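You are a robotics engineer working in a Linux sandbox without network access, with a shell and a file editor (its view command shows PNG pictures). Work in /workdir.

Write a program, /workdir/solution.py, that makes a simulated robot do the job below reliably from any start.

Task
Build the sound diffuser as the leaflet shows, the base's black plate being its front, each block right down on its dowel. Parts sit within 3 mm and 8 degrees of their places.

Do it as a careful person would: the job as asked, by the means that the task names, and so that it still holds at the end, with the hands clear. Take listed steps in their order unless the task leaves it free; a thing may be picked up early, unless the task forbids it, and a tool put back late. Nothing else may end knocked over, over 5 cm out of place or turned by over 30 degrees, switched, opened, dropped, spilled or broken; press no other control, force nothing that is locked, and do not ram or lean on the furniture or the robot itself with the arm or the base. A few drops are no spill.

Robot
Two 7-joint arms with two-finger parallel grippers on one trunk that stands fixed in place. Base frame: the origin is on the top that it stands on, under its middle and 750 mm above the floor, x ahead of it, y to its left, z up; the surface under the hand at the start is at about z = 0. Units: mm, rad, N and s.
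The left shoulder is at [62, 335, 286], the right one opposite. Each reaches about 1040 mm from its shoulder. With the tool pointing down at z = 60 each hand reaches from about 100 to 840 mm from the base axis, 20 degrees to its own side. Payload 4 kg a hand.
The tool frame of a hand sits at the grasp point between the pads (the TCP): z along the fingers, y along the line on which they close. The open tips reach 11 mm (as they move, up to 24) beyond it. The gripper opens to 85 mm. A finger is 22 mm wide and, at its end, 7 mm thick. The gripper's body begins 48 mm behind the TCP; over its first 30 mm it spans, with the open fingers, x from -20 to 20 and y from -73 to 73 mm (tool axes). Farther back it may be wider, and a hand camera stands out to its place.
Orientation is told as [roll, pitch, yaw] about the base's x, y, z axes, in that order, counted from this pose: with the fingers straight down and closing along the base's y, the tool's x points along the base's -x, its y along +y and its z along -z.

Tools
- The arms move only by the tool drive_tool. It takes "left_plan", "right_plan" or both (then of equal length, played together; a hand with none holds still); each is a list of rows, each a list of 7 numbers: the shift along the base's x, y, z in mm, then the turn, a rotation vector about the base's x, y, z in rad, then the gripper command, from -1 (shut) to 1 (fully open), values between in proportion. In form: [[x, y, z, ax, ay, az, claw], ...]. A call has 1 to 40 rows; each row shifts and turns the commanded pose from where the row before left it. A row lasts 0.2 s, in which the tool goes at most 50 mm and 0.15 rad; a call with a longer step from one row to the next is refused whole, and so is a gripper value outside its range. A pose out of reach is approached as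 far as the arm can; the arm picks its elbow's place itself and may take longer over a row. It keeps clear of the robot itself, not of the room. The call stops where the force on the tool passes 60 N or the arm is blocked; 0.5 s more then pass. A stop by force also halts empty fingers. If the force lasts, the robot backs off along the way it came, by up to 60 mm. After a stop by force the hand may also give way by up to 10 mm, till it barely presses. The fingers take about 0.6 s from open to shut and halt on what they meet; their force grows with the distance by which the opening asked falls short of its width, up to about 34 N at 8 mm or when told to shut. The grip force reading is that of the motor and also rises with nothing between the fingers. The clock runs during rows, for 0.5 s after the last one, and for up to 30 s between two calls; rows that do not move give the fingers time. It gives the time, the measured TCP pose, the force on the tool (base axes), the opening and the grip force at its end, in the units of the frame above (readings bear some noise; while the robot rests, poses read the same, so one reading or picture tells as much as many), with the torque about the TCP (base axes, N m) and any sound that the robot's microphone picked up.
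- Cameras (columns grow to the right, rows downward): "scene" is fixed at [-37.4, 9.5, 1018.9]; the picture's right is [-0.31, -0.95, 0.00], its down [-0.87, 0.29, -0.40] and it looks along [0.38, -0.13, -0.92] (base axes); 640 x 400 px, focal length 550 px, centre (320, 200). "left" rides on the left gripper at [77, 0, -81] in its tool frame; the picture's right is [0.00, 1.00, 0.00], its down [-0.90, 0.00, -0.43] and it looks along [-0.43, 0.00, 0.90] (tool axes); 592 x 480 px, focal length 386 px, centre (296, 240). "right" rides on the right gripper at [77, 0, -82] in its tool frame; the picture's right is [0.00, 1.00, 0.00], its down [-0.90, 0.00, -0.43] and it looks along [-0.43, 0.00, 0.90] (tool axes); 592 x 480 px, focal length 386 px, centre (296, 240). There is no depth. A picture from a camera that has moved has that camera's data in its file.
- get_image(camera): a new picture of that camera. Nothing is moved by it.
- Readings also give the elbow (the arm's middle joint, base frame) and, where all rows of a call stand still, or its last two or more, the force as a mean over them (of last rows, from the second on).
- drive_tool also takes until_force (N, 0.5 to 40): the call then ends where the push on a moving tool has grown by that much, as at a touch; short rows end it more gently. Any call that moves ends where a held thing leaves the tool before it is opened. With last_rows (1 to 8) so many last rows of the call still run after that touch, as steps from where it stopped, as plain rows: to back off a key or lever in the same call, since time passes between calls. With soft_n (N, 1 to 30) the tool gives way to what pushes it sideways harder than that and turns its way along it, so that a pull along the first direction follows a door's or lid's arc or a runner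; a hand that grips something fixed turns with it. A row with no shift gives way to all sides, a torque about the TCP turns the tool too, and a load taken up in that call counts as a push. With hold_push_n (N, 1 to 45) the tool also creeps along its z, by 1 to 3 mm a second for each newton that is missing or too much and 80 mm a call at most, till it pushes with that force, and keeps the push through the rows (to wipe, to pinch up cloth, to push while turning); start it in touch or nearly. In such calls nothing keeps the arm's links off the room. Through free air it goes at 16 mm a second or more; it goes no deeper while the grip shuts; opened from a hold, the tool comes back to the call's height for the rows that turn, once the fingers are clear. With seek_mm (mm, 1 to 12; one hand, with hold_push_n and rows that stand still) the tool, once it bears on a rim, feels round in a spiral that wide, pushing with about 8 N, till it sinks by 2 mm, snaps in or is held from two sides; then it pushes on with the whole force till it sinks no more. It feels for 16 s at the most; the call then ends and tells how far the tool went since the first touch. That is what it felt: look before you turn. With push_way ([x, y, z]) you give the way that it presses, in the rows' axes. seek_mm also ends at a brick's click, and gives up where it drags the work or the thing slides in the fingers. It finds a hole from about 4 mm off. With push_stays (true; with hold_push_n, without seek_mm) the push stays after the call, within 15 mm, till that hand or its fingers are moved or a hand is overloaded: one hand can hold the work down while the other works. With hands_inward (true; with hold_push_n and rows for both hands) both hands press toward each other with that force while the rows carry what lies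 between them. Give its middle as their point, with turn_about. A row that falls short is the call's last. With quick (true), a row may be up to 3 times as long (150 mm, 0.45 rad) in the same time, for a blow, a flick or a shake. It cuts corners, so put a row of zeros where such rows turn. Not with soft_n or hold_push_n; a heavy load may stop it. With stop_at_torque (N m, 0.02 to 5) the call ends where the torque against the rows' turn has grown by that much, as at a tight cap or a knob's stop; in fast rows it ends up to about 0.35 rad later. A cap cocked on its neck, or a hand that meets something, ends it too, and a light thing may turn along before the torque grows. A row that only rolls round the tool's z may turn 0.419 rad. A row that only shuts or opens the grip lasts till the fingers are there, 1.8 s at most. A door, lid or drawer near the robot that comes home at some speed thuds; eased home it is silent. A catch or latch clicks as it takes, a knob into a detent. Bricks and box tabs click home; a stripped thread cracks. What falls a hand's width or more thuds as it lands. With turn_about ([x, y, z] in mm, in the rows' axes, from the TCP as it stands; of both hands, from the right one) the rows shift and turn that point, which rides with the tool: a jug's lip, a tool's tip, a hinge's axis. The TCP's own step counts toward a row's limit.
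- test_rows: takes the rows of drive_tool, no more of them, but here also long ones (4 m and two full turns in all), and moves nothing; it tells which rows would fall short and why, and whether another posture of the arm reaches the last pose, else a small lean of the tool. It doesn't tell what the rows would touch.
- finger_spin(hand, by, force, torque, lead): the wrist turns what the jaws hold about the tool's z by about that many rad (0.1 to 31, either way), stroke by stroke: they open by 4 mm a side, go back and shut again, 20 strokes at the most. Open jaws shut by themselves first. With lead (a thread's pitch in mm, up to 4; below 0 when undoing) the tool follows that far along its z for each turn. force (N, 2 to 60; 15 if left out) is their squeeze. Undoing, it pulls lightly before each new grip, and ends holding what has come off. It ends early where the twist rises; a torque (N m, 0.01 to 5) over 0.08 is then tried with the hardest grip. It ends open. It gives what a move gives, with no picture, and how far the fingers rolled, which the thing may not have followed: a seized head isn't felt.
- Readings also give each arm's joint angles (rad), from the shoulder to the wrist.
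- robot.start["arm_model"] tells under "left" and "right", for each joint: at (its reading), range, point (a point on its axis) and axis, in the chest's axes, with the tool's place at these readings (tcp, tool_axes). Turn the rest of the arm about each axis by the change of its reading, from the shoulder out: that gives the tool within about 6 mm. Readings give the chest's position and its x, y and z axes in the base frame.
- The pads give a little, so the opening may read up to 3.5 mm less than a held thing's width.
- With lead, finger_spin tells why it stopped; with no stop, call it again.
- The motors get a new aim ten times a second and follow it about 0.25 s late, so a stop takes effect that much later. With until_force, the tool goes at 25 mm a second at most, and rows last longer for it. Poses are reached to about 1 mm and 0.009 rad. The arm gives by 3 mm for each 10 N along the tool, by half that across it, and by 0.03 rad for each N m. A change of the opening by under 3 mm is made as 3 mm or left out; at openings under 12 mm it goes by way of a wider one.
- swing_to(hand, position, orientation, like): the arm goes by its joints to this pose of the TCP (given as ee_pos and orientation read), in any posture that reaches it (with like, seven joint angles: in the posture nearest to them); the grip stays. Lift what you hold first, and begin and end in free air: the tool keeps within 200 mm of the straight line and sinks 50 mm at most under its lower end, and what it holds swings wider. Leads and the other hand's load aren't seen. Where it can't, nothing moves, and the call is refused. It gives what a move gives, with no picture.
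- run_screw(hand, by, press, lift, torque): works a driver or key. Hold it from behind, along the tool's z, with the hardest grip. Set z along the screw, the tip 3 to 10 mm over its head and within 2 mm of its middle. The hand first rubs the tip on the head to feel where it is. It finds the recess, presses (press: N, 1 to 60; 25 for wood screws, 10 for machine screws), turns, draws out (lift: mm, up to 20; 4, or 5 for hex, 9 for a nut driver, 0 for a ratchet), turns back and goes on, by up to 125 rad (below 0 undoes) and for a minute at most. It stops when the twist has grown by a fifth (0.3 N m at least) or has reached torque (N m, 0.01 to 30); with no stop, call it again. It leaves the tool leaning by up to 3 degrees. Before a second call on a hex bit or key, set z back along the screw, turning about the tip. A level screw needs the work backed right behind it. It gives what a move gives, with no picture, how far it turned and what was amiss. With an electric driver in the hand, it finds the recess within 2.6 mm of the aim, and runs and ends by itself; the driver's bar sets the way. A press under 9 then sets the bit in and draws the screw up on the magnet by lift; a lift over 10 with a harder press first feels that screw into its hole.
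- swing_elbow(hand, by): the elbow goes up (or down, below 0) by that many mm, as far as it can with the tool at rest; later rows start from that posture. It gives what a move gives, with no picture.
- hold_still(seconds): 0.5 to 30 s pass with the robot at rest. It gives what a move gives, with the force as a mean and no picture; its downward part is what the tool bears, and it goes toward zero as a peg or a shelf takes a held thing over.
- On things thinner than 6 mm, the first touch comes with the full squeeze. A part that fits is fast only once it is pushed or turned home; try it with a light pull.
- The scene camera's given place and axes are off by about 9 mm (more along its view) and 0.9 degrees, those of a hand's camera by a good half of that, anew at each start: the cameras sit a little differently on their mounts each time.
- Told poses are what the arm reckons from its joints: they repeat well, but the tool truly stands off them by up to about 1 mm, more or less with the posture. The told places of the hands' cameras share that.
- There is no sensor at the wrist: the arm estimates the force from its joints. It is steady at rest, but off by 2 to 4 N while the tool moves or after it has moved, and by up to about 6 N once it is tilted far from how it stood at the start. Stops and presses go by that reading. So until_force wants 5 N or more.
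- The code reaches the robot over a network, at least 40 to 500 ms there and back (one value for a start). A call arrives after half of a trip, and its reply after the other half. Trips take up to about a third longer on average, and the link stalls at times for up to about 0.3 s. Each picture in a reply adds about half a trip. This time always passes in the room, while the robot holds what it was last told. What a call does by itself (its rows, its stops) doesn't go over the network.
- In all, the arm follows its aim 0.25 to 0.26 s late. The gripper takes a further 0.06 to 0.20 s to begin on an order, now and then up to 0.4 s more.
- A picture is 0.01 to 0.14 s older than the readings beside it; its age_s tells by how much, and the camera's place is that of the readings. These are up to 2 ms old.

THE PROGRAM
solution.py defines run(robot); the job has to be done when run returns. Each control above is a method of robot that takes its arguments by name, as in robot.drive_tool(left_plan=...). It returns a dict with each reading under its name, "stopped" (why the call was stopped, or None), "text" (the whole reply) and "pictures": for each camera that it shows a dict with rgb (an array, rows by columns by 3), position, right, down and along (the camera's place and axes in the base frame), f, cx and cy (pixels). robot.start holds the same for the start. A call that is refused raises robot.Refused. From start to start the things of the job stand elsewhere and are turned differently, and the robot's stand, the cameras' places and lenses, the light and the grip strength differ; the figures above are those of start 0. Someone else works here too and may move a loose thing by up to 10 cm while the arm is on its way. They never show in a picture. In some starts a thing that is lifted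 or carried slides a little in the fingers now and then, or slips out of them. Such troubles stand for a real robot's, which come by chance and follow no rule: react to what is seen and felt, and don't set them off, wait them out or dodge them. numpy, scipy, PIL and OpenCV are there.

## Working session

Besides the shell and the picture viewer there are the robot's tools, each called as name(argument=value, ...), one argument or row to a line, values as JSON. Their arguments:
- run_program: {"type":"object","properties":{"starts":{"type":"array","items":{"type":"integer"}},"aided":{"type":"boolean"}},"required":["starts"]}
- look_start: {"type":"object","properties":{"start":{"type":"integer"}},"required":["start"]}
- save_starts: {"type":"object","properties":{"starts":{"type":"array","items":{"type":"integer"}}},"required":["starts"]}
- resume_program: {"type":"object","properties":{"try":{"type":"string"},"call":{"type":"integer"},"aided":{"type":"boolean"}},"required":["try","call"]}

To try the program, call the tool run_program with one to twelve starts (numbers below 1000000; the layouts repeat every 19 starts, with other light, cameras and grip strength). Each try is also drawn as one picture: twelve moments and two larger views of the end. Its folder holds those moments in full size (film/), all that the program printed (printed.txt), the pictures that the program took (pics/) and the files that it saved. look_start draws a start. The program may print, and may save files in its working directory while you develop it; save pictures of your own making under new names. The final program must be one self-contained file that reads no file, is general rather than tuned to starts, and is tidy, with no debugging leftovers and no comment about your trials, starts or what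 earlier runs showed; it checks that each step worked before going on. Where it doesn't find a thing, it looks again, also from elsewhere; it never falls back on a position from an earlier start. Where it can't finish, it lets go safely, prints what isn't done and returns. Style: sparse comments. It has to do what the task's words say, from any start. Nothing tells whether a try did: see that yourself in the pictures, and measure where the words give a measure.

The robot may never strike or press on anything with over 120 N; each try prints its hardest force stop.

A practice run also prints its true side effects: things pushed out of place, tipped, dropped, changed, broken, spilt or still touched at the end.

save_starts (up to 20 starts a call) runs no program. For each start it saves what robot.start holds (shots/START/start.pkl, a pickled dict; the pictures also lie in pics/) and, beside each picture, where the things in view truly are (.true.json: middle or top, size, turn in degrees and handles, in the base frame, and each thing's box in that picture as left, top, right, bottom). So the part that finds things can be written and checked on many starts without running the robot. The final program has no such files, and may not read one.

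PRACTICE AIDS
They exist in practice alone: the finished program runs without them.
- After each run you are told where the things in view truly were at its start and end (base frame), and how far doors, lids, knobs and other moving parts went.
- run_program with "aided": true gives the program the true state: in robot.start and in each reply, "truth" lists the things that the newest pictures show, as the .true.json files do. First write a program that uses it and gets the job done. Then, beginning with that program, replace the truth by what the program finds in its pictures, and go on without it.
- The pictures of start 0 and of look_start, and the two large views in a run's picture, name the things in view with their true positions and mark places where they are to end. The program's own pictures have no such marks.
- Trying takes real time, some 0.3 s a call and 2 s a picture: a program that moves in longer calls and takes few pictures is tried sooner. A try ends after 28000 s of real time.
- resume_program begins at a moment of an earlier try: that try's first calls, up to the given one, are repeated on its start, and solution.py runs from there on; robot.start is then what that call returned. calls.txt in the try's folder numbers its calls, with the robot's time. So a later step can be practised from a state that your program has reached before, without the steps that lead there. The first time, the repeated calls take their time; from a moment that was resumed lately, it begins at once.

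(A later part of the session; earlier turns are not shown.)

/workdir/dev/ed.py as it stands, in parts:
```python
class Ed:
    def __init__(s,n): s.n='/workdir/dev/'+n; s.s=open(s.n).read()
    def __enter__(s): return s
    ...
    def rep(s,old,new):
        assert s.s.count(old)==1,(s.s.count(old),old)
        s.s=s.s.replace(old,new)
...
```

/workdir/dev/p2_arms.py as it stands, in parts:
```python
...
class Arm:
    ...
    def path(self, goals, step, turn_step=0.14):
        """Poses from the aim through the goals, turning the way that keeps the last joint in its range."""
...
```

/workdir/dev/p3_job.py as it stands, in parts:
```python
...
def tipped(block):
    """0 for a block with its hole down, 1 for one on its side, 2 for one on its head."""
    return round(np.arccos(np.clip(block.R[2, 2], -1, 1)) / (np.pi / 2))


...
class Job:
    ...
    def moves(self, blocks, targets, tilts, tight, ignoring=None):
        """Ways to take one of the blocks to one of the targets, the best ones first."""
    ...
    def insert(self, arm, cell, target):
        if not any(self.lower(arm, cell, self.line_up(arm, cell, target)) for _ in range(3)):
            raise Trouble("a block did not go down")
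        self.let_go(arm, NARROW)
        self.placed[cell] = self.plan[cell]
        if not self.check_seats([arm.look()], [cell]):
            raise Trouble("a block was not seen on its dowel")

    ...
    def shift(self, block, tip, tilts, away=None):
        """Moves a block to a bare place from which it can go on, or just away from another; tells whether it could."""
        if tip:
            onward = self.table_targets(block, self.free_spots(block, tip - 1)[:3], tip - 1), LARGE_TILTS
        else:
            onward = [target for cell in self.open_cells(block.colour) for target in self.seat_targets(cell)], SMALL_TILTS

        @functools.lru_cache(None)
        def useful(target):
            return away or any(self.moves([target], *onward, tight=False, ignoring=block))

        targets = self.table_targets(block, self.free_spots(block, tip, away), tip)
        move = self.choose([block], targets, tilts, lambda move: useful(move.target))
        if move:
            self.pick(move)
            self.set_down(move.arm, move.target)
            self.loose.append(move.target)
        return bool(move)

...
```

```bash
cd /workdir && cat dev/p2_arms.py
```

```text
# ---------------------------------------------------------------- the arms

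UPPER_ARM, FOREARM, WRIST = 420.8, 314.4, 310.0
HAND_PARTS = [((-40, -40, -300), (40, 40, -70)), ((40, -15, -117), (98, 15, -73)),
              ((-62, -20, -112), (-35, 20, -73)), ((30, -47, -177), (82, 47, -138))]
MAST = Body([0, 0, 65], np.eye(3), [80, 35, 65])
PARKING, CRUISE, ELBOW_LIMIT = np.array([355.0, 485.0, 325.0]), 175.0, 440.0
OPEN, READY, NARROW, SHUT = 85.0, 58.0, 46.0, 0.0


def pose_at(p, yaw, tilt=0.0):
    """A tool pose. At yaw 0 the camera is on the robot's side; tilt leans the tool about its closing line."""
    return np.array(p, float), about_z(yaw) @ turn([0, tilt, 0]) @ TOOL_DOWN


def heading(R):
    return np.arctan2(-R[0, 1], R[1, 1])


def slant(pose):
    return np.arccos(np.clip(-pose[1][2, 2], -1, 1))


def at_height(pose, z):
    return np.array([pose[0][0], pose[0][1], z]), pose[1]


def raised(pose, by):
    return pose[0] + by * UP, pose[1]


def held_as(block, tool):
    """The block in the tool's axes."""
    return block.at((block.p - tool[0]) @ tool[1], tool[1].T @ block.R)


def carried(held, tool):
    return held.at(tool[0] + tool[1] @ held.p, tool[1] @ held.R)


def tool_for(held, block):
    """The tool pose that brings a held block to this pose."""
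    R = block.R @ held.R.T
    return block.p - R @ held.p, R


@functools.lru_cache(None)
def hand_skin(width):
    parts = bodies_of(finger_parts(width) + HAND_PARTS, np.zeros(3), np.eye(3))
    return np.vstack([part.world(skin(part.half, 5.0 if part.p[2] > -40 else 14.0)) for part in parts])


def clearance(tool, width, things, floor=0.0):
    """The least distance from the hand to the floor and to these things."""
    points = tool[0] + hand_skin(width) @ tool[1].T
    least = points[:, 2].min() - floor
    for thing in [*things, MAST]:
        near = points[points[:, 2] < thing.top + 12]
        if len(near) and thing.distance(tool[0]) < 220:
            least = min(least, thing.distance(near).min())
    return least


def headroom(poses, shape, things, margin):
    """The TCP height from which on a shape (points in the tool's axes) passes over everything along the poses."""
    points = np.vstack([p * [1, 1, 0] + shape @ R.T for p, R in poses])
    need = RIM_Z / 2 - points[:, 2].min()
    for thing in [*things, MAST]:
        flat = about_z(thing.yaw)[:, :2]
        over = (np.abs((points - thing.p) @ flat) < np.abs(flat.T @ thing.R) @ thing.half + margin).all(1)
        if over.any():
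            need = max(need, max(thing.top, DOWEL_Z) - points[over, 2].min())
    return need


class Link:
    """The robot with its latest readings."""

    def __init__(self, robot):
        self.robot, self.readings = robot, dict(robot.start)

    def call(self, name, **arguments):
        try:
            reply = getattr(self.robot, name)(**arguments)
        except self.robot.Refused as refusal:
            raise Trouble(f"{name} was refused: {refusal}") from refusal
        self.readings.update(reply)
        return reply


class Arm:
    """One arm. Its aim is the commanded pose, from which the rows are counted."""

    def __init__(self, link, name):
        self.link, self.name = link, name
        self.side = 1 if name == "left" else -1
        self.shoulder = np.array([60.0, 330.0 * self.side, 286.0])
        self.lens = Lens()
        self.aim, self.opening = self.pose, OPEN
        self.held, self.parked = None, False

    def reading(self, what):
        return np.array(self.link.readings[f"{self.name}_{what}"], float)

    @property
    def pose(self):
        return self.reading("ee_pos"), Rotation.from_euler("xyz", self.reading("orientation")).as_matrix() @ TOOL_DOWN

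    @property
    def width(self):
        return float(self.reading("gripper_width"))

    def easy_yaw(self, pose):
        """The yaw at which the last joint stands in the middle of its range."""
        line = self.line_to(pose)
        return np.pi + np.arctan2(line[1], line[0])

    def twist(self, pose):
        return wrap(heading(pose[1]) - self.easy_yaw(pose))

    def line_to(self, pose):
        """From the shoulder to the wrist."""
        return pose[0] - WRIST * pose[1][:, 2] - self.shoulder

    def upper_arm(self, pose):
        """From the shoulder to the elbow at its highest."""
        span, way = norm(self.line_to(pose)), unit(self.line_to(pose))
        along = min((UPPER_ARM ** 2 - FOREARM ** 2 + span ** 2) / (2 * span), UPPER_ARM)
        return along * way + np.sqrt(UPPER_ARM ** 2 - along ** 2) * unit(UP - way * way[2])

    def stoop(self, pose):
        """How far the upper arm leans toward the wrist. Below 0 the elbow tends to swing out."""
        return self.upper_arm(pose)[:2] @ unit(self.line_to(pose)[:2]) / UPPER_ARM

    def reaches(self, pose, spare=0.0):
        """Whether the arm takes this pose with its elbow up, its joints off their limits and clear of the other arm."""
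        (p, R), line = pose, self.line_to(pose)
        wrist = self.shoulder + line
        if not 258 < norm(line) < 718 or norm(line[:2]) < 170 + spare or abs(self.twist(pose)) > 135 * DEG:
            return False
        other = np.array([self.shoulder[:2], PARKING[:2] * [1, self.side]]) * [1, -1]
        if norm(wrist[:2] - other).min() < 135 + spare or norm((p + R @ [90, 0, -120])[:2] - other).min() < 100 + spare:
            return False
        if wrist[0] > 300 + 0.55 * wrist[2] or wrist[0] < 120 or abs(wrist[1]) > 500:
            return False
        forearm = unit(line - self.upper_arm(pose))
        bend = unit(np.cross(forearm, R[:, 2]))
        return 0.25 < np.arccos(forearm @ R[:, 2]) < 1.9 and bend @ unit(np.cross(UP, line)) > 0.3

    def path(self, goals, step, turn_step=0.14):
        """Poses from the aim through the goals, turning the way that keeps the last joint in its range."""
        poses = [self.aim]
        guess = self.easy_yaw(self.aim) - self.side * self.reading("joint angles")[6]
        yaw = guess + wrap(heading(self.aim[1]) - guess)
        for p, R in goals:
            start, start_R = poses[-1]
            easy = self.easy_yaw((p, R))
            next_yaw = yaw + wrap(heading(R) - yaw)
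            if abs(next_yaw - yaw) > 0.3 or abs(next_yaw - easy) > 160 * DEG:
                next_yaw = easy + wrap(heading(R) - easy)
            lean = about_z(-yaw) @ start_R
            swing = turn_of(about_z(-next_yaw) @ R @ lean.T)
            count = int(np.ceil(max(norm(p - start) / step, (abs(next_yaw - yaw) + norm(swing)) / turn_step, 1)))
            for s in np.arange(1, count + 1) / count:
                poses.append((start + (p - start) * s, about_z(yaw + (next_yaw - yaw) * s) @ turn(swing * s) @ lean))
            yaw = next_yaw
        return poses

    def plan(self, poses):
        claw = float(np.interp(self.opening, [SHUT, OPEN], [-1, 1]))
        rows = [[*(b[0] - a[0]).tolist(), *turn_of(b[1] @ a[1].T).tolist(), claw] for a, b in zip(poses, poses[1:])]
        return {f"{self.name}_plan": rows}

    def can_go(self, *goals):
        poses = self.path(goals, 150, 0.6)[:41]
        return not any("fall short" in key for key in self.link.call("test_rows", **self.plan(poses)))

    @property
    def wound(self):
        return abs(self.reading("joint angles")[0]) > 0.55

    @property
    def elbow_room(self):
        return ELBOW_LIMIT - self.side * self.reading("elbow")[1]

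    def unwind(self):
        """Turns the shoulder back to the front, with the tool staying in its place."""
        p, R = self.aim
        joints, line = self.reading("joint angles"), self.line_to(self.aim)
        if self.wound and abs(joints[1]) > 0.04 and p[2] > CRUISE - 10 and not self.held:
            joints[[0, 1, 2, 4]] = 0.1, self.stoop(self.aim), 0.1 + self.side * np.arctan2(line[1], line[0]), 0
            orientation = Rotation.from_matrix(R @ TOOL_DOWN).as_euler("xyz")
            with contextlib.suppress(Trouble):
                self.link.call("swing_to", hand=self.name, position=p.tolist(), orientation=orientation.tolist(),
                               like=joints.tolist())
                note("tucked", self.name, self.pose[0] - p, self.reading("joint angles"))

    def tuck_elbow(self):
        """Lifts an elbow that has sagged outward."""
        sag = self.shoulder[2] + self.upper_arm(self.aim)[2] - self.reading("elbow")[2]
        if self.elbow_room < 70 and sag > 3 and self.aim[0][2] > CRUISE - 40:
            note("elbow before", self.name, self.reading("elbow"), sag, self.reading("joint angles"))
            with contextlib.suppress(Trouble):
                self.link.call("swing_elbow", hand=self.name, by=float(sag + 10))
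            note("elbow after", self.reading("elbow"), self.pose[0] - self.aim[0], self.reading("joint angles"))

    def drive(self, poses, **options):
        self.parked = False
        stopped = self.link.call("drive_tool", **self.plan(poses), **options)["stopped"]
        if self.held and self.width < SIDE - 5:
            self.aim, self.held = self.pose, None
            raise Trouble("a block slipped out of the fingers")
        return stopped

    def go(self, *goals, step=45.0):
        """Goes through the goals in stretches so short that the elbow cannot stray far to the side."""
        poses = self.path(goals, step)
        while len(poses) > 1:
            stoops = np.array([self.stoop(pose) for pose in poses])
            cramped = (stoops < 0.2) & (stoops.min() < -0.02)
            if len(poses) > 3:
                if cramped[0]:
                    self.unwind()
                self.tuck_elbow()
            count = int(np.clip(self.elbow_room / 22, 2, 40))
            if self.wound and cramped.any():
                count = min(count, max(1, cramped.argmax()))
            part, poses = poses[:count + 1], poses[count:]
            stopped = self.drive(part)
            p, R = self.pose
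            if stopped or norm(p - part[-1][0]) > 8 or norm(turn_of(R @ part[-1][1].T)) > 0.06:
                self.back_off(part)
                raise Trouble(f"the {self.name} arm stopped: {stopped or 'it fell short'}")
            self.aim = part[-1]

    def back_off(self, poses):
        """Returns a little along the way on which the arm was stopped."""
        p, R = self.aim = self.pose
        got = np.argmin([norm(q - p) + 200 * norm(turn_of(Q @ R.T)) for q, Q in poses])
        self.drive(self.path([poses[max(0, got - 3)]], 30.0)[:41])
        self.aim = self.pose

    def touch(self, point, force=7.0):
        """Goes gently and straight to a point; tells whether it met something on the way."""
        start, R = self.aim
        way = unit(point - start)
        stopped = self.drive(self.path([(point, R)], 5.0 + norm(point - start) / 40), until_force=force)
        self.aim = (start + way * ((self.pose[0] - start) @ way) if stopped else point), R
        return bool(stopped)

    def feel_in(self):
        """Presses down and feels round for the hole."""
        self.drive([self.aim] * 4, hold_push_n=10.0, seek_mm=4.0, push_way=[0, 0, -1])
        self.aim = self.pose
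        self.go(raised(self.aim, 3))

    def grip(self, opening):
        self.opening, self.held = opening, None
        self.drive([self.aim] * 2)

    def look(self):
        picture = self.link.call("get_image", camera=self.name)["pictures"][self.name]
        return View(picture, self.lens, self.pose, self.width)


def grasps(block, tilts, tight):
    """Tool poses that pinch the block across its width, each with a cost."""
    end = block.half[2] - SIDE / 2
    upright = block.lean < 45 * DEG
    places = [end * np.sign(block.R[2, 2])] if upright else [0.0] if end < 5 else [end, 0.0, -end]
    for closing in (*block.R.T[:2], *-block.R.T[:2]):
        if abs(closing[2]) > 0.6:
            continue
        for tilt, along, aside in itertools.product(tilts, places, (0, -6, 6) if tight else (0,)):
            z = turn(closing * tilt * DEG) @ downward(closing)
            R = np.c_[np.cross(closing, z), closing, z]
            for back in (-12, 0, 5) if tight else (-12, 0):
                reach = tip_reach(SIDE) + 7 * abs(np.sin(tilt * DEG)) + back
                cost = abs(tilt) / 4 + abs(aside) / 2 + max(back / 2, back / 8) + (along != end) / 2
                yield cost, (block.world([0, 0, along]) + aside * R[:, 0] - reach * z, R)


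def downward(closing):
    """The steepest way down between pads that close along this line."""
    return unit(closing * closing[2] - UP)
```

```bash
cd /workdir && cat dev/p1_vision.py
```

```text
"""Builds the sound diffuser: reads the leaflet, then sets each block down on its dowel."""
import collections
import contextlib
import functools
import itertools

import cv2
import numpy as np
from scipy.spatial.transform import Rotation

DEG = np.pi / 180
UP = np.array([0.0, 0.0, 1.0])
TOOL_DOWN = np.diag([-1.0, 1.0, -1.0])

# The parts, in mm. The base's x runs from its front to its back.
HEIGHTS = {"white": 32.0, "yellow": 56.0, "red": 80.0, "blue": 104.0}
SIDE, PITCH, ROWS, COLUMNS = 38.0, 40.0, 3, 4
BASE_HALF = np.array([74.0, 94.0, 17.0])
FLOOR_Z, RIM_Z, DOWEL_Z, TRAY_Z, TRAY_RIM_Z = 28.0, 34.0, 42.0, 4.0, 12.0
CELLS = list(itertools.product(range(ROWS), range(COLUMNS)))
GRID_STEP = 4
TABLE = np.mgrid[110:430:GRID_STEP, -400:401:GRID_STEP, 0:1][..., 0].transpose(1, 2, 0).astype(float)

RNG = np.random.default_rng(0)


class Trouble(Exception):
    pass


def note(*words):
    pass


# ---------------------------------------------------------------- geometry

def turn(vector):
    return Rotation.from_rotvec(vector).as_matrix()


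def turn_of(matrix):
    return Rotation.from_matrix(matrix).as_rotvec()


def about_z(angle):
    return turn([0, 0, angle])


def norm(v):
    return np.linalg.norm(v, axis=-1)


def unit(v):
    return v / np.maximum(norm(v), 1e-9)[..., None]


def wrap(angle, period=2 * np.pi):
    return (angle + period / 2) % period - period / 2


def ray_hits(origin, target, half):
    """Whether lines from origin to target cross a box; both are in the box's own axes."""
    way = target - origin
    way = np.where(np.abs(way) < 1e-9, 1e-9, way)
    a, b = (-half - origin) / way, (half - origin) / way
    enter, leave = np.minimum(a, b).max(-1), np.maximum(a, b).min(-1)
    return (enter < leave) & (enter < 1) & (leave > 0)


def skin(half, step):
    """Points all over a box's surface."""
    axes = [np.linspace(-h, h, int(np.ceil(2 * h / step)) + 1) for h in half]
    grid = np.stack(np.meshgrid(*axes), -1).reshape(-1, 3)
    return grid[(np.abs(grid) > np.asarray(half) - 1e-6).any(1)]


class Body:
    """A box with its middle p, axes R and half sizes."""

    def __init__(self, p, R, half, colour=None):
        self.p, self.R, self.half = np.array(p, float), np.array(R, float), np.array(half, float)
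        self.colour = colour

    def at(self, p, R):
        return Body(p, R, self.half, self.colour)

    def world(self, points):
        return self.p + np.asarray(points) @ self.R.T

    def local(self, points):
        return (points - self.p) @ self.R

    def corners(self):
        return self.world(skin(self.half, 1e6))

    def distance(self, points):
        beyond = np.abs(self.local(points)) - self.half
        return norm(np.maximum(beyond, 0)) + np.minimum(beyond.max(-1), 0)

    @property
    def top(self):
        return self.p[2] + np.abs(self.R[2]) @ self.half

    @property
    def bottom(self):
        return 2 * self.p[2] - self.top

    @property
    def yaw(self):
        return np.arctan2(self.R[1, 0], self.R[0, 0])

    @property
    def lean(self):
        return np.arccos(min(1.0, abs(self.R[2, 2])))


def block_half(colour):
    return np.array([SIDE, SIDE, HEIGHTS[colour]]) / 2


def seat(base, cell, colour):
    """The block as it sits on its dowel. Row 0 is the back one, column 0 the left one."""
    x, y = (1 - cell[0]) * PITCH, (1.5 - cell[1]) * PITCH
    z = FLOOR_Z + HEIGHTS[colour] / 2 - BASE_HALF[2]
    return Body(base.world([x, y, z]), base.R, block_half(colour), colour)


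def tip_reach(width):
    """How far the finger tips stand beyond the TCP at this opening."""
    return np.sqrt(57.0 ** 2 - (width / 2 - 5.9) ** 2) - 32.7


def finger_parts(width):
    """Boxes (low corner, high corner) round both fingers, in the tool's axes."""
    tip, w = tip_reach(width), width / 2
    one = [((-11, w, tip - 38), (11, w + 8, tip)),
           ((-13, w + 6, tip - 50), (13, w + 15, tip - 19)),
           ((-20, w - 6, tip - 58), (20, w + 24, tip - 43)),
           ((-20, 0, -100), (20, max(63, w + 31), tip - 57))]
    return [(np.multiply(lo, (1, s, 1)), np.multiply(hi, (1, s, 1))) for lo, hi in one for s in (-1, 1)]


def bodies_of(parts, p, R):
    return [Body(p + R @ (np.add(lo, hi) / 2), R, np.abs(np.subtract(hi, lo)) / 2) for lo, hi in parts]


# ---------------------------------------------------------------- pictures

class Lens:
    """What is known of one hand camera: how it sits off its told place, and how the table looks to it."""

    def __init__(self):
        self.mount = np.zeros(6)
        self.table = None


def rise(value, low, high):
    return np.clip((value - low) / (high - low), 0, 1)


class View:
    def __init__(self, picture, lens, tool, width):
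        rgb = picture["rgb"].astype(np.float32)
        self.sharp = np.sqrt(cv2.GaussianBlur(rgb, (0, 0), 0.7) + 12) * 22
        self.size = np.array(rgb.shape[1::-1])
        self.f, self.centre = picture["f"], np.array([picture["cx"], picture["cy"]]) - 0.5
        self.told_p = np.array(picture["position"], float)
        axes = np.array([picture["right"], picture["down"], picture["along"]]).T
        self.told_R = Rotation.from_matrix(axes).as_matrix()
        self.lens, self.tool = lens, tool
        self.fingers = bodies_of(finger_parts(width), *tool)
        self.free = ~self.cover(self.fingers, 2.0)
        self.sort_colours(np.log(cv2.GaussianBlur(rgb, (0, 0), 1.2) + 4))

    def sort_colours(self, log):
        """Rates each pixel for each colour, against the table's colour so that the cast drops out."""
        tone = np.dstack([log[..., 0] - log[..., 1], log[..., 2] - log[..., 1], log[..., 1]])
        if self.lens.table is None:
            middle = TABLE[10:-7:3, ::3]
            some = sample(tone, self.project(middle))[self.sees(middle)]
            some = some[some[:, 0] <= np.median(some[:, 0])]
            alike = norm(some[:, None, :2] - some[:, :2]) < 0.035
            self.lens.table = np.median(some[alike[alike.sum(1).argmax()]], 0)
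        some, table = tone[::4, ::4][self.free[::4, ::4]], self.lens.table
        near = norm(some[:, :2] - table[:2]) < 0.05
        if near.mean() > 0.04:
            table = np.median(some[near], 0)
        self.tone = (tone - table).astype(np.float32)
        r, b, light = self.tone.transpose(2, 0, 1)
        red = rise(r + 0.45 * b, 0.3, 0.42) * rise(r, 0.36, 0.48)
        warm = rise(r, 0.07, 0.13) * (1 - red)
        yellow = rise(-b - 0.15 * np.maximum(0.3 - light, 0), 0.26, 0.38)
        pale = rise(b - 0.3 * r, -0.11, -0.05)
        grey = rise(b - r, -0.06, 0.0) * rise(-light, -0.35, -0.1)
        self.shade = {
            "red": red,
            "blue": rise(b - r, 0.2, 0.32) * rise(b, 0.18, 0.28),
            "yellow": warm * yellow * rise(r, 0.18, 0.26),
            "wood": warm * (1 - yellow) * (1 - pale) * rise(light, -0.9, -0.6),
            "white": warm * pale * (1 - grey) * rise(light, -0.8, -0.5) * rise(-r, -0.36, -0.28),
        }

    @property
    def p(self):
        return self.told_p + self.told_R @ self.lens.mount[:3]

    @property
    def R(self):
        return self.told_R @ turn(self.lens.mount[3:])

    def project(self, points):
        q = (points - self.p) @ self.R
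        return self.centre + self.f * q[..., :2] / np.maximum(q[..., 2:], 1.0)

    def on_level(self, pixels, z):
        ray = np.c_[(pixels - self.centre) / self.f, np.ones(len(pixels))] @ self.R.T
        return self.p + ray * ((z - self.p[2]) / np.minimum(ray[:, 2], -0.05))[:, None]

    def cover(self, bodies, grow=0.0):
        mask = np.zeros(self.size[::-1], np.uint8)
        for body in bodies:
            outline = np.clip(self.project(body.world(skin(body.half + grow, 1e6))), -5000, 5000)
            cv2.fillConvexPoly(mask, cv2.convexHull(np.round(outline).astype(np.int32)), 1)
        return mask > 0

    def sees(self, points, others=(), grow=1.0):
        pixels = self.project(points)
        seen = ((pixels > 3) & (pixels < self.size - 4)).all(-1)
        for body in [*self.fingers, *others]:
            seen &= ~ray_hits(body.local(self.p), body.local(points), body.half + grow)
        return seen


def sample(image, pixels):
    rows = pixels.astype(np.float32).reshape(len(pixels), -1, 2)
    return cv2.remap(image, rows, None, cv2.INTER_LINEAR).reshape(pixels.shape[:-1] + image.shape[2:])


# ---------------------------------------------------------------- rough poses from colours

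def colour_maps(view, colour, others):
    """Evidence from -1 to 1 that a pixel lies within, and outside, a thing of this colour."""
    mine = view.shade[colour]
    blocks = sum(view.shade[c] for c in HEIGHTS if c not in (colour, "white"))
    blocks = blocks + view.shade["white"] * view.cover([o for o in others if o.colour == "white"], 2)
    known = view.free & ~view.cover([o for o in others if o.colour == colour], 1.5)
    within = np.minimum(2 * mine - 1 + blocks, 1) * known
    outside = (1 - 2 * mine) * known
    return [cv2.GaussianBlur(m.astype(np.float32), (0, 0), 1.5) for m in (within, outside)]


def colour_search(views, body, p, R, spread, others, rounds):
    """Improves a crowd of poses until the box's outline matches the colour."""
    maps = [colour_maps(view, body.colour, others) for view in views]
    step = body.half.min() * 1.3 if body.colour != "wood" else 35
    inner = skin(body.half - 2.5, step)
    outer = skin(body.half + 2.5, step * 0.8)
    outer = outer[(np.abs(outer) > body.half + 2.4).sum(1) > 1]
    for k in range(rounds + 1):
        score = np.zeros(len(p))
        Rt = R.transpose(0, 2, 1)
        inner_points, outer_points = p[:, None] + inner @ Rt, p[:, None] + outer @ Rt
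        for view, (within, outside) in zip(views, maps):
            ring = ~ray_hits((view.p - p)[:, None] @ R, outer, body.half + 1)
            clear = (sample(outside, view.project(outer_points)) * ring).sum(1) / np.maximum(ring.sum(1), 1)
            filled = sample(within, view.project(inner_points)).mean(1)
            score += np.where(filled > 0, filled * (1 + clear) / 2, filled)
        best = np.argsort(-score)[:12]
        if k == rounds:
            return body.at(p[best[0]], R[best[0]]), score[best[0]]
        parents = np.repeat(best, 25)
        nudge = RNG.normal(size=(len(parents), 6)) * spread * 0.6 ** k
        nudge[::25] = 0
        p, R = p[parents] + nudge[:, :3], turn(nudge[:, 3:]) @ R[parents]


# ---------------------------------------------------------------- exact poses from edges

def edge_points(start, end, face_a, face_b, depth_a, depth_b):
    """Rows of: point, direction, the normals of both faces that meet there, and their depths."""
    start, end = np.array(start, float), np.array(end, float)
    count = max(1, int(norm(end - start) / 4.5) - 1)
    return [np.r_[start + (end - start) * (i + 1) / (count + 1), unit(end - start), face_a, face_b, depth_a, depth_b]
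            for i in range(count)]


def block_edges(half):
    rows, eye = [], np.eye(3)
    for along, a, b in ((0, 1, 2), (1, 2, 0), (2, 0, 1)):
        for sa, sb in itertools.product((-1, 1), repeat=2):
            middle = (eye[a] * sa + eye[b] * sb) * (half - 0.15)
            rows += edge_points(middle - eye[along] * half, middle + eye[along] * half,
                                eye[a] * sa, eye[b] * sb, 2 * half[b], 2 * half[a])
    return np.array(rows)


def base_edges():
    x, y, z = BASE_HALF
    ix, iy, plate = x - 11.7, y - 11.7, 45.0
    rows = edge_points((x, -y, z), (x, y, z), UP, (1, 0, 0), 12, 34)
    rows += edge_points((ix, -iy, z), (ix, iy, z), UP, (-1, 0, 0), 12, 6)
    rows += edge_points((-x - 1.6, -plate, z + 1), (-x - 1.6, plate, z + 1), UP, (-1, 0, 0), 12, 30)
    rows += edge_points((-x + 10.8, -plate, z + 1), (-x + 10.8, plate, z + 1), UP, (1, 0, 0), 12, 1)
    for s in (-1, 1):
        rows += edge_points((-x, s * y, z), (x, s * y, z), UP, (0, s, 0), 12, 34)
        rows += edge_points((-ix, s * iy, z), (ix, s * iy, z), UP, (0, -s, 0), 12, 6)
        rows += edge_points((-x, s * plate, z), (-x, s * y, z), UP, (-1, 0, 0), 12, 34)
        rows += edge_points((-ix, s * plate, z), (-ix, s * iy, z), UP, (1, 0, 0), 12, 6)
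    return np.array(rows)


EDGES = {"wood": base_edges(), **{colour: block_edges(block_half(colour)) for colour in HEIGHTS}}


class Marks:
    """Where one view shows a body's edges, looked for within reach (mm) of where they are expected."""

    def __init__(self, view, body, others, reach):
        edges = EDGES[body.colour]
        eye = body.local(view.p) - edges[:, :3]
        scale = view.f / norm(eye)
        widths = np.stack([(unit(eye) * edges[:, 6 + 3 * i:9 + 3 * i]).sum(1) * edges[:, 12 + i] for i in (0, 1)]) * scale
        keep = (widths.max(0) > 1) & view.sees(body.world(edges[:, :3]), others, 1.5)
        self.view, self.points = view, edges[keep, :3]
        self.weight = np.where(((widths > 0.3) & (widths < 4)).any(0), 0.25, 1.0)[keep]
        self.pixels, self.normal, self.strength = np.zeros((0, 2)), np.zeros((0, 2)), np.zeros(0)
        if keep.any():
            self.look(body, edges[keep, 3:6], np.maximum(reach * scale[keep], 1.5))

    def look(self, body, direction, reach):
        pixels = self.view.project(body.world(self.points))
        along = unit(self.view.project(body.world(self.points + direction)) - pixels)
        self.normal = along[:, ::-1] * [1, -1]
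        steps = np.arange(-np.ceil(reach.max()) - 2, np.ceil(reach.max()) + 2.1, 0.5)
        grid = (pixels[:, None, None] + steps[:, None, None] * self.normal[:, None, None]
                + np.linspace(-3, 3, 5)[:, None] * along[:, None, None])
        profile = sample(self.view.sharp, np.clip(grid, 0, self.view.size - 1)).mean(2)
        slope, steps = norm(profile[:, 3:] - profile[:, :-3]) / 1.5, (steps[3:] + steps[:-3]) / 2
        before, here, after = slope[:, :-2], slope[:, 1:-1], slope[:, 2:]
        off = steps[1:-1] / reach[:, None]
        merit = np.sqrt(here) * np.exp(-0.6 * off ** 2) * ((here >= before) & (here > after) & (np.abs(off) < 1.2))
        pick = np.arange(len(pixels)), merit.argmax(1)
        shift = 0.25 * (before - after)[pick] / np.minimum((before - 2 * here + after)[pick], -1e-6)
        self.pixels = pixels + (steps[1:-1][pick[1]] + np.clip(shift, -0.25, 0.25))[:, None] * self.normal
        self.strength = here[pick] * (merit[pick] > 0)

    def misses(self, body):
        return ((self.pixels - self.view.project(body.world(self.points))) * self.normal).sum(1)


def solve(marks, body, start, spread, axes, tolerance, lens=None):
    """Robust least squares for the body's pose, held near start by spread; with a lens, for its mount too."""
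    mount_spread = np.array([4, 4, 7, 0.008, 0.008, 0.008]) if lens else np.full(6, 1e-9)
    spread = np.r_[np.maximum(spread, 1e-9), mount_spread]
    for _ in range(5):
        rows, misses, weights = [], [], []
        for m in marks:
            view, points = m.view, body.world(m.points)
            q = (points - view.p) @ view.R
            slope = np.c_[m.normal, -(m.normal * q[:, :2]).sum(1) / q[:, 2]] * view.f / q[:, 2:]
            pull = slope @ view.R.T
            rows.append(np.c_[pull @ axes, np.cross(points - body.p, pull) @ axes, -slope, np.cross(slope, q)])
            misses.append(m.misses(body))
            weights.append(m.weight * rise(m.strength, 1.0, 6.0) / (1 + (misses[-1] / tolerance) ** 2) ** 2)
        rows, misses, weights = np.vstack(rows) * spread, np.concatenate(misses), np.concatenate(weights)
        gone = np.r_[(body.p - start.p) @ axes, turn_of(body.R @ start.R.T) @ axes, lens.mount if lens else np.zeros(6)]
        weighted = rows.T * weights
        step = np.linalg.solve(weighted @ rows + np.eye(12), weighted @ misses - gone / spread) * spread
        body = body.at(body.p + axes @ step[:3], turn(axes @ step[3:6]) @ body.R)
        if lens:
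            lens.mount += step[6:]
    return body


def edge_fit(views, body, spread, others, axes=np.eye(3), reach=3.0):
    """The body's pose fitted to its edges, and the share of them that the pictures bear out."""
    start = body
    for k, tolerance in enumerate((6.0, 3.0, 1.8, 1.2)):
        marks = [Marks(view, body, others, reach * 0.6 ** k) for view in views]
        body = solve(marks, body, start, spread, axes, tolerance)
    met = np.concatenate([(np.abs(m.misses(body)) < 1.2) & (m.strength > 2.0) for m in marks])
    weight = np.concatenate([m.weight for m in marks])
    return body, (met * weight).sum() / max(weight.sum(), 12), marks


def colour_share(views, body, others):
    """The share of the body's visible surface that shows its colour; glare makes the pale ones look like wood."""
    points = skin(body.half, 6.0)
    points = points[(np.abs(points) > body.half - 1).sum(1) == 1]
    normals = np.sign(points) * (np.abs(points) > body.half - 1)
    found = total = 0.0
    for view in views:
        facing = np.maximum((unit(body.local(view.p) - points) * normals).sum(1), 0) * view.sees(body.world(points), others)
        shade = view.shade[body.colour] + view.shade["wood"] * (body.colour in ("white", "yellow")) / 2
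        found += facing @ sample(shade, view.project(body.world(points))[None])[0]
        total += facing.sum()
    return found / max(total, 5.0)


def spread_of(shift=0.0, height=0.0, lean=0.0, yaw=0.0):
    return np.array([shift, shift, height, lean * DEG, lean * DEG, yaw * DEG])


# ---------------------------------------------------------------- finding things

IN_HAND = np.array([3.0, 0.8, 3.0, 0.3 * DEG, 4 * DEG, 0.3 * DEG])


def patches(view, colour, others, least):
    """Pixels of each patch of this colour that no known thing explains; least is an area in mm2."""
    mask = (view.shade[colour] > 0.5) & view.free & ~view.cover([o for o in others if o.colour == colour], 3)
    mask = cv2.morphologyEx(mask.astype(np.uint8), cv2.MORPH_OPEN, np.ones((5, 5), np.uint8))
    count, labels, stats, middles = cv2.connectedComponentsWithStats(mask)
    for i in 1 + np.argsort(norm(middles[1:] - view.centre)):
        middle = view.on_level(middles[i:i + 1], 40)[0]
        area = stats[i, cv2.CC_STAT_AREA] * (((middle - view.p) @ view.R[:, 2]) / view.f) ** 2
        printed = any(o.colour == "paper" and o.distance(middle) < 0 for o in others)
        if area > least and 40 < middle[0] < 720 and abs(middle[1]) < 640 and not printed:
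            yield np.argwhere(labels == i)[:, ::-1], area


def find_base(view, others=()):
    """The base as one view shows it, with the marks of its edges."""
    for pixels, _ in sorted(patches(view, "wood", [], 1200), key=lambda patch: -patch[1])[:3]:
        p = view.on_level(pixels[RNG.integers(len(pixels), size=1500)], RIM_Z)
        p += (p.mean(0) - p) * RNG.uniform(0, 1, (len(p), 1)) + RNG.normal(size=p.shape) * [15, 15, 0]
        p[:, 2] = BASE_HALF[2]
        R = turn(RNG.uniform(0, np.pi, (len(p), 1)) * UP)
        shape = Body(p[0], R[0], BASE_HALF, "wood")
        rough, _ = colour_search([view], shape, p, R, spread_of(10, 5, 0, 8), others, rounds=6)
        plates = [rough.world([[s * 69, y, BASE_HALF[2]] for y in range(-36, 37, 8)]) for s in (-1, 1)]
        dark = [(sample(view.tone, view.project(q)[None])[0, :, 2] < -0.4) & view.sees(q) for q in plates]
        if max(dark[0].mean(), dark[1].mean()) < 0.4:
            continue
        if dark[1].mean() > dark[0].mean():
            rough.R = about_z(np.pi) @ rough.R
        base, support, marks = edge_fit([view], rough, spread_of(5, 6, 0.7, 3), others, reach=5)
        if support > 0.65 and len(marks[0].points) > 60:
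            return base, marks[0]
    return None


def joint_fit(views, body, spread, others, reach=3.0):
    """The body refitted and the share of its edges that show, allowing the views to disagree a little."""
    body, support, marks = edge_fit(views, body, spread, others, reach=reach)
    if len(views) > 1:
        alone = [edge_fit([view], body, spread_of(1.5, 0.5, 0.1, 1), others)[1] for view in views]
        support = max(support, np.average(alone, weights=[m.weight.sum() + 0.01 for m in marks]))
    return body, support


def borne_out(views, body, spread, others, reach=3.0):
    """The body refitted, and how well edges and colour agree with it, from 0 to 1."""
    body, support = joint_fit(views, body, spread, others, reach)
    return body, support * min(1.0, colour_share(views, body, others) / 0.55)


def resting_poses(view, pixels, shape, supports, upright):
    """A crowd of poses in which a block could rest behind these pixels."""
    count = 500 if upright else 4000
    tipped = RNG.choice([0, np.pi / 2], count) + RNG.normal(size=count) * RNG.choice([0, 0, 0.5], count)
    rolled = RNG.uniform(0, np.pi / 2, count) * RNG.choice([0, 0, 0, 1], count)
    R = turn(RNG.uniform(0, 2 * np.pi, (count, 1)) * UP)
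    if not upright:
        R = R @ turn(tipped[:, None] * [1, 0, 0]) @ turn(rolled[:, None] * UP)
    spots = pixels[RNG.integers(len(pixels), size=count)].astype(float)
    spots += (pixels.mean(0) - spots) * RNG.uniform(0, 0 if upright else 1, (count, 1))
    return view.on_level(spots, RNG.choice(supports, count) + np.abs(R[:, 2]) @ shape.half), R


def settled(views, block, spread, others):
    """The best edge fit of a block; one that is nearly a cube is tried all three ways round."""
    ways = [np.eye(3)] + ([np.roll(np.eye(3), k, 1) for k in (1, 2)] if abs(2 * block.half[2] - SIDE) < 10 else [])
    fits = [borne_out(views, block.at(block.p, block.R @ way), spread, others, reach=4) for way in ways]
    return max(fits, key=lambda fit: fit[1])


def find_blocks(views, colour, others, upright):
    """Blocks of this colour, one by one, apart from the known things."""
    known, shape = list(others), Body(np.zeros(3), np.eye(3), block_half(colour), colour)
    rough = spread_of(4, 1, 0, 12) if upright else spread_of(5, 5, 10, 12)
    fine = spread_of(3, 1, 0.3, 6) if upright else spread_of(3, 3, 4, 5)
    for view in views:
        tried = []
        for _ in range(8):
            fresh = [pixels for pixels, area in patches(view, colour, known, 750 if upright else 450)
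                     if area < 30000 and not any(np.array_equal(pixels[0], t) for t in tried)]
            if not fresh:
                break
            place = view.on_level(fresh[0].mean(0)[None], 40)[0]
            props = [] if upright else [0, *(max(o.top, DOWEL_Z) for o in known if o.distance(place) < 45)]
            p, R = resting_poses(view, fresh[0], shape, [TRAY_Z, *props], upright)
            near = [v for v in views if v.sees(p[:40]).mean() > 0.5] or [view]
            block, score = colour_search(near, shape, p, R, rough, known, rounds=5 if upright else 8)
            block, merit = settled(near, block, fine, known) if score > 0.3 else (block, 0)
            note("  candidate", upright, block, score, merit, len(near))
            apart = all(other.distance(block.p) > 7 for other in known)
            if apart and merit > (0.85 if upright else 0.6) and -6 < block.bottom < (11 if upright else 140):
                known.append(block)
                yield block
            else:
                tried.append(fresh[0][0])


def find_held(view, guess, others):
    """The block between the fingers, which may have slid or swung there, and the share of its edges that show."""
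    p, R = view.tool
    pads, fits = p + 12 * R[:, 2], []
    for swing, drop in itertools.product((0, 6, -6, 14, -14, 24, -24), (0, 4, 8, 12, 16, 20, 24, -4)):
        swung = turn(R[:, 1] * swing * DEG)
        start = guess.at(pads + swung @ (guess.p - drop * UP - pads), swung @ guess.R)
        block, support, _ = edge_fit([view], start, IN_HAND, others, R)
        fits.append((support - norm(block.p - guess.p) / 300 - norm(turn_of(block.R @ guess.R.T)) / 3, block, support))
        if fits[-1][0] > 0.92:
            break
    return max(fits, key=lambda fit: fit[0])[1:]


def rings(*radii):
    return np.vstack([about_z(angle)[:, 0] * r for r in radii for angle in np.arange(12) * np.pi / 6])


def end_darkness(views, block, end, others):
    """The brightness of an end's middle over that of its border, in the best view of it; None where there is none."""
    face, best, ratio = end * block.half[2] * UP, 0.45, None
    for view in views:
        line = view.p - block.world(face)
        quality = end * unit(line) @ block.R[:, 2] * view.f / norm(line)
        if quality > best and view.sees(block.world(face + rings(10)), others).all():
            middles = np.vstack([np.zeros(3), rings(3)])[:, None]
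            inner, outer = (sample(view.sharp, view.project(block.world(face + middles + spots))).sum(2)
                            for spots in (rings(1.2, 2.4, 3.6), rings(8, 10)))
            best, ratio = quality, (np.percentile(inner, 35, axis=1) / np.percentile(outer, 35, axis=1)).min()
    note("  hole", end, best, ratio)
    return ratio


def hole_side(views, block, others):
    """Which end of the block's own z has the hole: 1 or -1, or 0 where no picture shows an end well enough."""
    ends = [end_darkness(views, block, end, others) for end in (1, -1)]
    if not any(ends):
        return 0
    doubtful = 0.78 if block.lean < 45 * DEG else 0.88
    return 1 if (ends[0] or doubtful) < (ends[1] or doubtful) else -1


def read_leaflet(view):
    """The colour of each cell in the leaflet's picture from above, and that picture's corners; or None."""
    r, b, _ = view.tone.transpose(2, 0, 1)
    ink = ((r > 0.14) & (r - b > 0.42) | (view.shade["blue"] > 0.5)) & view.free
    ink = cv2.morphologyEx(ink.astype(np.uint8), cv2.MORPH_CLOSE, np.ones((3, 3), np.uint8))
    x, y = BASE_HALF[:2]
    frame = np.float32([[x, y], [x, -y], [-x, -y], [-x, y]])
    patch = np.stack(np.meshgrid(*[np.linspace(-11, 11, 6)] * 2), -1).reshape(-1, 2)
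    for contour in cv2.findContours(ink, cv2.RETR_EXTERNAL, cv2.CHAIN_APPROX_NONE)[0]:
        hull = cv2.convexHull(contour)
        if cv2.contourArea(hull) < 3000 or len(hull) < 5:
            continue
        quad = cv2.approxPolyN(hull, 4).reshape(4, 2).astype(np.float32)
        if cv2.contourArea(hull) < 0.94 * cv2.contourArea(quad):
            continue
        if cv2.contourArea(quad, oriented=True) < 0:
            quad = quad[::-1]
        for k in range(4):
            warp = cv2.getPerspectiveTransform(frame, np.roll(quad, k, 0))

            def tones(points):
                return sample(view.tone, cv2.perspectiveTransform(np.float32(points)[None], warp))[0]

            plate = [np.median(tones([[s * 69, v] for v in range(-35, 36, 7)])[:, 2]) for s in (-1, 1)]
            if plate[0] > plate[1] - 0.6:
                continue
            cells = {cell: tones(patch + [(1 - cell[0]) * PITCH, (1.5 - cell[1]) * PITCH]) for cell in CELLS}
            if max(np.std(t, 0).max() for t in cells.values()) > 0.12:
                continue
            plan = {cell: printed_colour(*np.median(t, 0)[:2]) for cell, t in cells.items()}
            if all(list(plan.values()).count(colour) == len(CELLS) // len(HEIGHTS) for colour in HEIGHTS):
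                return plan, np.roll(quad, k, 0)
    return None


def leaflet_body(views, quads):
    """A box whose face is the leaflet, from the corners of its picture in two views."""
    cameras = [np.c_[view.R.T, -view.R.T @ view.p] for view in views]
    points = cv2.triangulatePoints(*cameras, *(((quad - view.centre) / view.f).T for view, quad in zip(views, quads)))
    corners = (points[:3] / points[3]).T
    left = unit(np.array([1, -1, -1, 1]) @ corners * [1, 1, 0])
    out = unit(np.cross(np.array([1, 1, -1, -1]) @ corners, left))
    return Body(corners.mean(0) + 120 * left - 100 * out, np.c_[np.cross(left, out), left, out], [280, 230, 100], "paper")


def printed_colour(r, b):
    if b - r > 0.22:
        return "blue"
    if r + 0.45 * b > 0.45:
        return "red"
    return "yellow" if b < -0.4 else "white"
```

```bash
cd /workdir && cat dev/p4_dev.py dev/drop.py dev/t12.py dev/mk.sh dev/sum.py; ls; ls tries 2>/dev/null | tail -20
```

```text
# ---- dev tail
import pickle, traceback
np.set_printoptions(precision=2, suppress=True, linewidth=200)
_LOG, _TXT, _ST = [], [], {"truth": []}


def _fmt(w):
    if isinstance(w, Body):
        s = f"<{w.colour} {np.round(w.p, 1)} yaw {w.yaw / DEG:.1f} lean {w.lean / DEG:.1f}"
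        name = "diffuser base" if w.colour == "wood" else f"{w.colour} block"
        T = [t for t in _ST["truth"] if t["name"] == name]
        if T:
            p = w.world([-0.8, 0, 4]) if w.colour == "wood" else w.p
            t = min(T, key=lambda t: norm(p - t["centre"]))
            s += f" err {np.round(p - t['centre'], 1)} {wrap(w.yaw / DEG - t['yaw'], 90):.1f} t{t['tilt']}"
        return s + ">"
    if isinstance(w, (float, np.floating)):
        return f"{w:.2f}"
    if isinstance(w, list):
        return "[" + " ".join(map(_fmt, w)) + "]"
    return str(w)


def note(*words):
    _TXT.append(f"[{len(_LOG)}] " + " ".join(map(_fmt, words)))


class _Rec:
    def __init__(self, robot):
        self._r, self.start, self.Refused = robot, robot.start, robot.Refused

    def __getattr__(self, name):
        def f(**k):
            r = getattr(self._r, name)(**k)
            _LOG.append((name, k, r))
            if name == "get_image" and r.get("truth"):
                _ST["truth"] = r["truth"]
            if r.get("stopped") and "as much as was asked" not in r["stopped"]:
                note("STOP", name, r["stopped"], [r.get(h + "_ee_pos") for h in ("left", "right") if h + "_plan" in k], r.get("sound", ""))
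            return r
        return f


_run = run


def run(robot):
    try:
        _run(_Rec(robot))
    except Exception:
        note("CRASH", traceback.format_exc())
        print(traceback.format_exc()[-600:])
    finally:
        open("notes.txt", "w").write("\n".join(_TXT) + "\n")
        pickle.dump((robot.start, _LOG), open("log.pkl", "wb"))


# ---- injected drops
class _Drop:
    def __init__(self, robot):
        self._r, self.start, self.Refused = robot, robot.start, robot.Refused
        self.rng = np.random.default_rng(int(abs(np.sum(robot.start["pictures"]["scene"]["rgb"].astype(np.int64))) % 1000003))
        self.at = set(self.rng.choice(np.arange(1, 14), NDROPS, replace=False).tolist())
        self.n, self.armed = 0, False

    def __getattr__(self, name):
        def f(**k):
            if name == "drive_tool":
                key = next(x for x in k if x.endswith("_plan"))
                rows = k[key]
                if len(rows) == 1 and rows[0][6] == -1 and not any(rows[0][:6]):
                    self.n += 1
                    self.armed = self.n in self.at
                elif self.armed and len(rows) > 4:
                    self.armed = False
                    i = int(self.rng.integers(1, len(rows) + 1))
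                    getattr(self._r, name)(**{key: rows[:i]})
                    r = self._r.drive_tool(**{key: [[0] * 6 + [0.3]]})
                    note("INJECT", self.n, i, len(rows), r[key[:-4] + "ee_pos"])
                    return self._r.drive_tool(**{key: [[0] * 6 + [-1]]})
            return getattr(self._r, name)(**k)
        return f


NDROPS, SHIFT = 3, True
_run0 = _run


def _run(robot):
    d = _Drop(robot)
    when, pick = int(d.rng.integers(2, 13)), Job.pick

    def pick2(job, move):
        pick(job, move)
        if d.n == when and SHIFT:
            a = d.rng.uniform(0, 6.28)
            job.base = job.base.at(job.base.p + d.rng.uniform(20, 70) * np.array([np.cos(a), np.sin(a), 0]), about_z(d.rng.uniform(-0.3, 0.3)) @ job.base.R)
            note("INJECT base", job.base)
    Job.pick = pick2
    _run0(d)
import sys,pickle,time; sys.path.insert(0,'.'); sys.path.insert(0,'dev')
import numpy as np, solution as S
from solution import *
from replay import Fake,End
# planning only: can every pose of every colour be brought to its seat?
def job_of(run):
    F=Fake(run)
    class Any(Fake):
        def __getattr__(s,name):
            def f(**k):
                if name=='get_image':
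                    while s.L[s.i][0]!='get_image': s.i+=1
                    s.i+=1
                    r=dict(); 
                    for q in s.L[:s.i]: r.update(q[2])
                    return r
                return {'stopped':None}
            return f
    j=Job(Any(run)); Arm.go=lambda s,*g,**k:setattr(s,'aim',g[-1]); Arm.can_go=lambda s,*g:True; Arm.unwind=lambda s:None
    v=j.calibrate(j.left); j.read_plan(); v+=j.calibrate(j.right); print(run,j.take_stock(v),j.bare.sum())
    return j
for run in sys.argv[1:]:
    j=job_of(run); j.pick=lambda m:j.loose.remove(m.block); j.set_down=lambda a,t:None
    done=[]; j.insert=lambda a,c,t:(j.placed.__setitem__(c,j.plan[c]),done.append(1))
    rng=np.random.default_rng(0)
    for colour in HEIGHTS:
        for k in range(3):
            if k<2: j.advance(); continue
            b=next(x for x in j.loose if x.colour==colour); out=[]
            for tip in (1,1,1,2):
                loose,placed=list(j.loose),dict(j.placed); j.loose.remove(b)
                sp=j.free_spots(b,tip); T=j.table_targets(b,[sp[rng.integers(len(sp))]],tip); t=T[rng.integers(len(T))]; t.R=about_z(rng.uniform(0,1))@t.R
                j.loose.append(t); done.clear(); n=0; t0=time.time()
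                try:
                    while not done and n<6: j.advance(); n+=1
                except Trouble: n=-1-n
                out.append((tip,n,round(time.time()-t0,1))); j.loose,j.placed=loose,placed
            print(' ',colour,out); j.advance()
cd /workdir; cat dev/p1_vision.py dev/p2_arms.py dev/p3_job.py dev/p4_dev.py > solution.py; python3 -c "import solution"
import sys,glob,re,pickle
for d in sorted(glob.glob(f'runs/{sys.argv[1]}_start*'),key=lambda d:int(d.split('start')[1])):
    try: T=open(d+'/notes.txt').read().split('\n')
    except FileNotFoundError: print(d,'no notes'); continue
    n=lambda w: sum(1 for l in T if re.search(w,l))
    print('==',d,'seated',n(r'\] seated'),'felt',n(r'\] felt'),'nogo',n('no go'),'hidden',n('hidden'),open(d+'/printed.txt').read()[-200:].strip())
    st,L=pickle.load(open(d+'/log.pkl','rb')); R=[r for _,_,r in L if 'right_elbow' in r]
    print('    elbow',min(r['right_elbow'][1] for r in R),max(r['left_elbow'][1] for r in R),'tucks',n('tucked'),'weak',n('weak'),'minfinal',min([float(l.split()[-2]) for l in T if re.search(r'\] (final|seated)',l)] or [9]))
    for l in T:
        m=re.match(r'\[\d+\] sight \[(.*?)\] \[(.*?)\] (\S+)',l)
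        big=m and (max(abs(float(x)) for x in m.group(1).split())>2.5 or max(abs(float(x)) for x in m.group(2).split())>2 or float(m.group(3))<0.8)
        if big or re.search('INJECT|TROUBLE|STOP|CRASH|Error|gone|set down|base found|felt|closer',l): print('   ',re.sub('; the commanded.*?one','',l)[:190])
dev
pics
runs
shots
solution.py
start0
```

```bash
cd /workdir && cat > /tmp/e8.py <<'EOF'
import sys; sys.path.insert(0,'/workdir/dev')
from ed import Ed
with Ed('p3_job.py') as e:
    e.rep('''"""Moves a block to a bare place from which it can go on, or just away from another; tells whether it could."""''',
          '''"""Moves a block to a bare place where that is of use; tells whether it could."""''')
    e.rep('''            return away or any(self.moves([target], *onward, tight=False, ignoring=block))''',
          '''            return away or tip < tipped(block) or any(self.moves([target], *onward, tight=False, ignoring=block))''')
EOF
cat dev/ed.py; python3 /tmp/e8.py && sh dev/mk.sh && ls runs | tail -30 | tr '\n' ' '; nproc
```

```text
class Ed:
    def __init__(s,n): s.n='/workdir/dev/'+n; s.s=open(s.n).read()
    def __enter__(s): return s
    def __exit__(s,t,*a):
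        if t is None: open(s.n,'w').write(s.s)
    def rep(s,old,new):
        assert s.s.count(old)==1,(s.s.count(old),old)
        s.s=s.s.replace(old,new)
    def span(s,a,b,new):
        i=s.s.index(a); j=s.s.index(b,i) if b else len(s.s)
        s.s=s.s[:i]+new+s.s[j:]
011_start7 011_start8 012_start14 012_start5 012_start7 013_start0 014_start14 014_start5 014_start7 015_start1 015_start5 016_start0 016_start1 016_start2 016_start3 016_start4 016_start6 016_start8 016_start9 017_start10 017_start11 017_start12 017_start13 017_start14 017_start15 017_start5 017_start7 018_start13 019_start13 020_start13 2
```

```bash
cd /workdir && (timeout 550 python3 dev/t12.py runs/016_start0 runs/016_start1 > /tmp/a.txt 2>&1 & timeout 550 python3 dev/t12.py runs/016_start3 runs/016_start8 > /tmp/b.txt 2>&1; wait); cat /tmp/a.txt /tmp/b.txt; head -30 dev/replay.py
```

```text
Traceback (most recent call last):
  File "/workdir/dev/t12.py", line 23, in <module>
    j=job_of(run); j.pick=lambda m:j.loose.remove(m.block); j.set_down=lambda a,t:None
  File "/workdir/dev/t12.py", line 7, in job_of
    F=Fake(run)
  File "/workdir/dev/replay.py", line 7, in __init__
    s.start,s.L=pickle.load(open(f'runs/{run}/log.pkl','rb')); s.i=0; s.pic=None
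                            ~~~~^^^^^^^^^^^^^^^^^^^^^^^^^^^^
FileNotFoundError: [Errno 2] No such file or directory: 'runs/runs/016_start0/log.pkl'
Traceback (most recent call last):
  File "/workdir/dev/t12.py", line 23, in <module>
    j=job_of(run); j.pick=lambda m:j.loose.remove(m.block); j.set_down=lambda a,t:None
  File "/workdir/dev/t12.py", line 7, in job_of
    F=Fake(run)
  File "/workdir/dev/replay.py", line 7, in __init__
    s.start,s.L=pickle.load(open(f'runs/{run}/log.pkl','rb')); s.i=0; s.pic=None
                            ~~~~^^^^^^^^^^^^^^^^^^^^^^^^^^^^
FileNotFoundError: [Errno 2] No such file or directory: 'runs/runs/016_start3/log.pkl'
import sys,pickle,glob,importlib,time; sys.path.insert(0,'dev'); sys.path.insert(0,'.')
import numpy as np
class End(BaseException): pass
class Fake:
    class Refused(Exception): pass
    def __init__(s,run):
        s.start,s.L=pickle.load(open(f'runs/{run}/log.pkl','rb')); s.i=0; s.pic=None
    def __getattr__(s,name):
        def f(**k):
            if s.i>=len(s.L) or s.L[s.i][0]!=name: raise End(f'{s.i} {name}')
            r=s.L[s.i][2]; s.i+=1
            if name=='get_image': s.pic=r
            return r
        return f
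if __name__=='__main__':
    import old011 as S
    out=[]
    orig=S.Job.sight
    def sight(self,arm):
        held=arm.held; things=[(t.p.copy(),t.R.copy(),t.half,t.colour) for t in self.things()]
        try: return orig(self,arm)
        finally:
            out.append(dict(run=run,i=F.i-1,pic=F.pic['pictures'][arm.name],truth=F.pic.get('truth'),mount=arm.lens.mount.copy(),table=arm.lens.table,tool=arm.pose,width=arm.width,held=(held.p,held.R,held.half,held.colour),new=(arm.held.p,arm.held.R),things=things))
    S.Job.sight=sight
    for d in sorted(glob.glob('runs/011_start*')):
        run=d[5:]; F=Fake(run); S.RNG=np.random.default_rng(0); t=time.time()
        try: S._run(F)
        except End as e: print('end',e)
        print(run,F.i,len(F.L),len(out),time.time()-t)
    pickle.dump(out,open('dev/sights.pkl','wb'))
```

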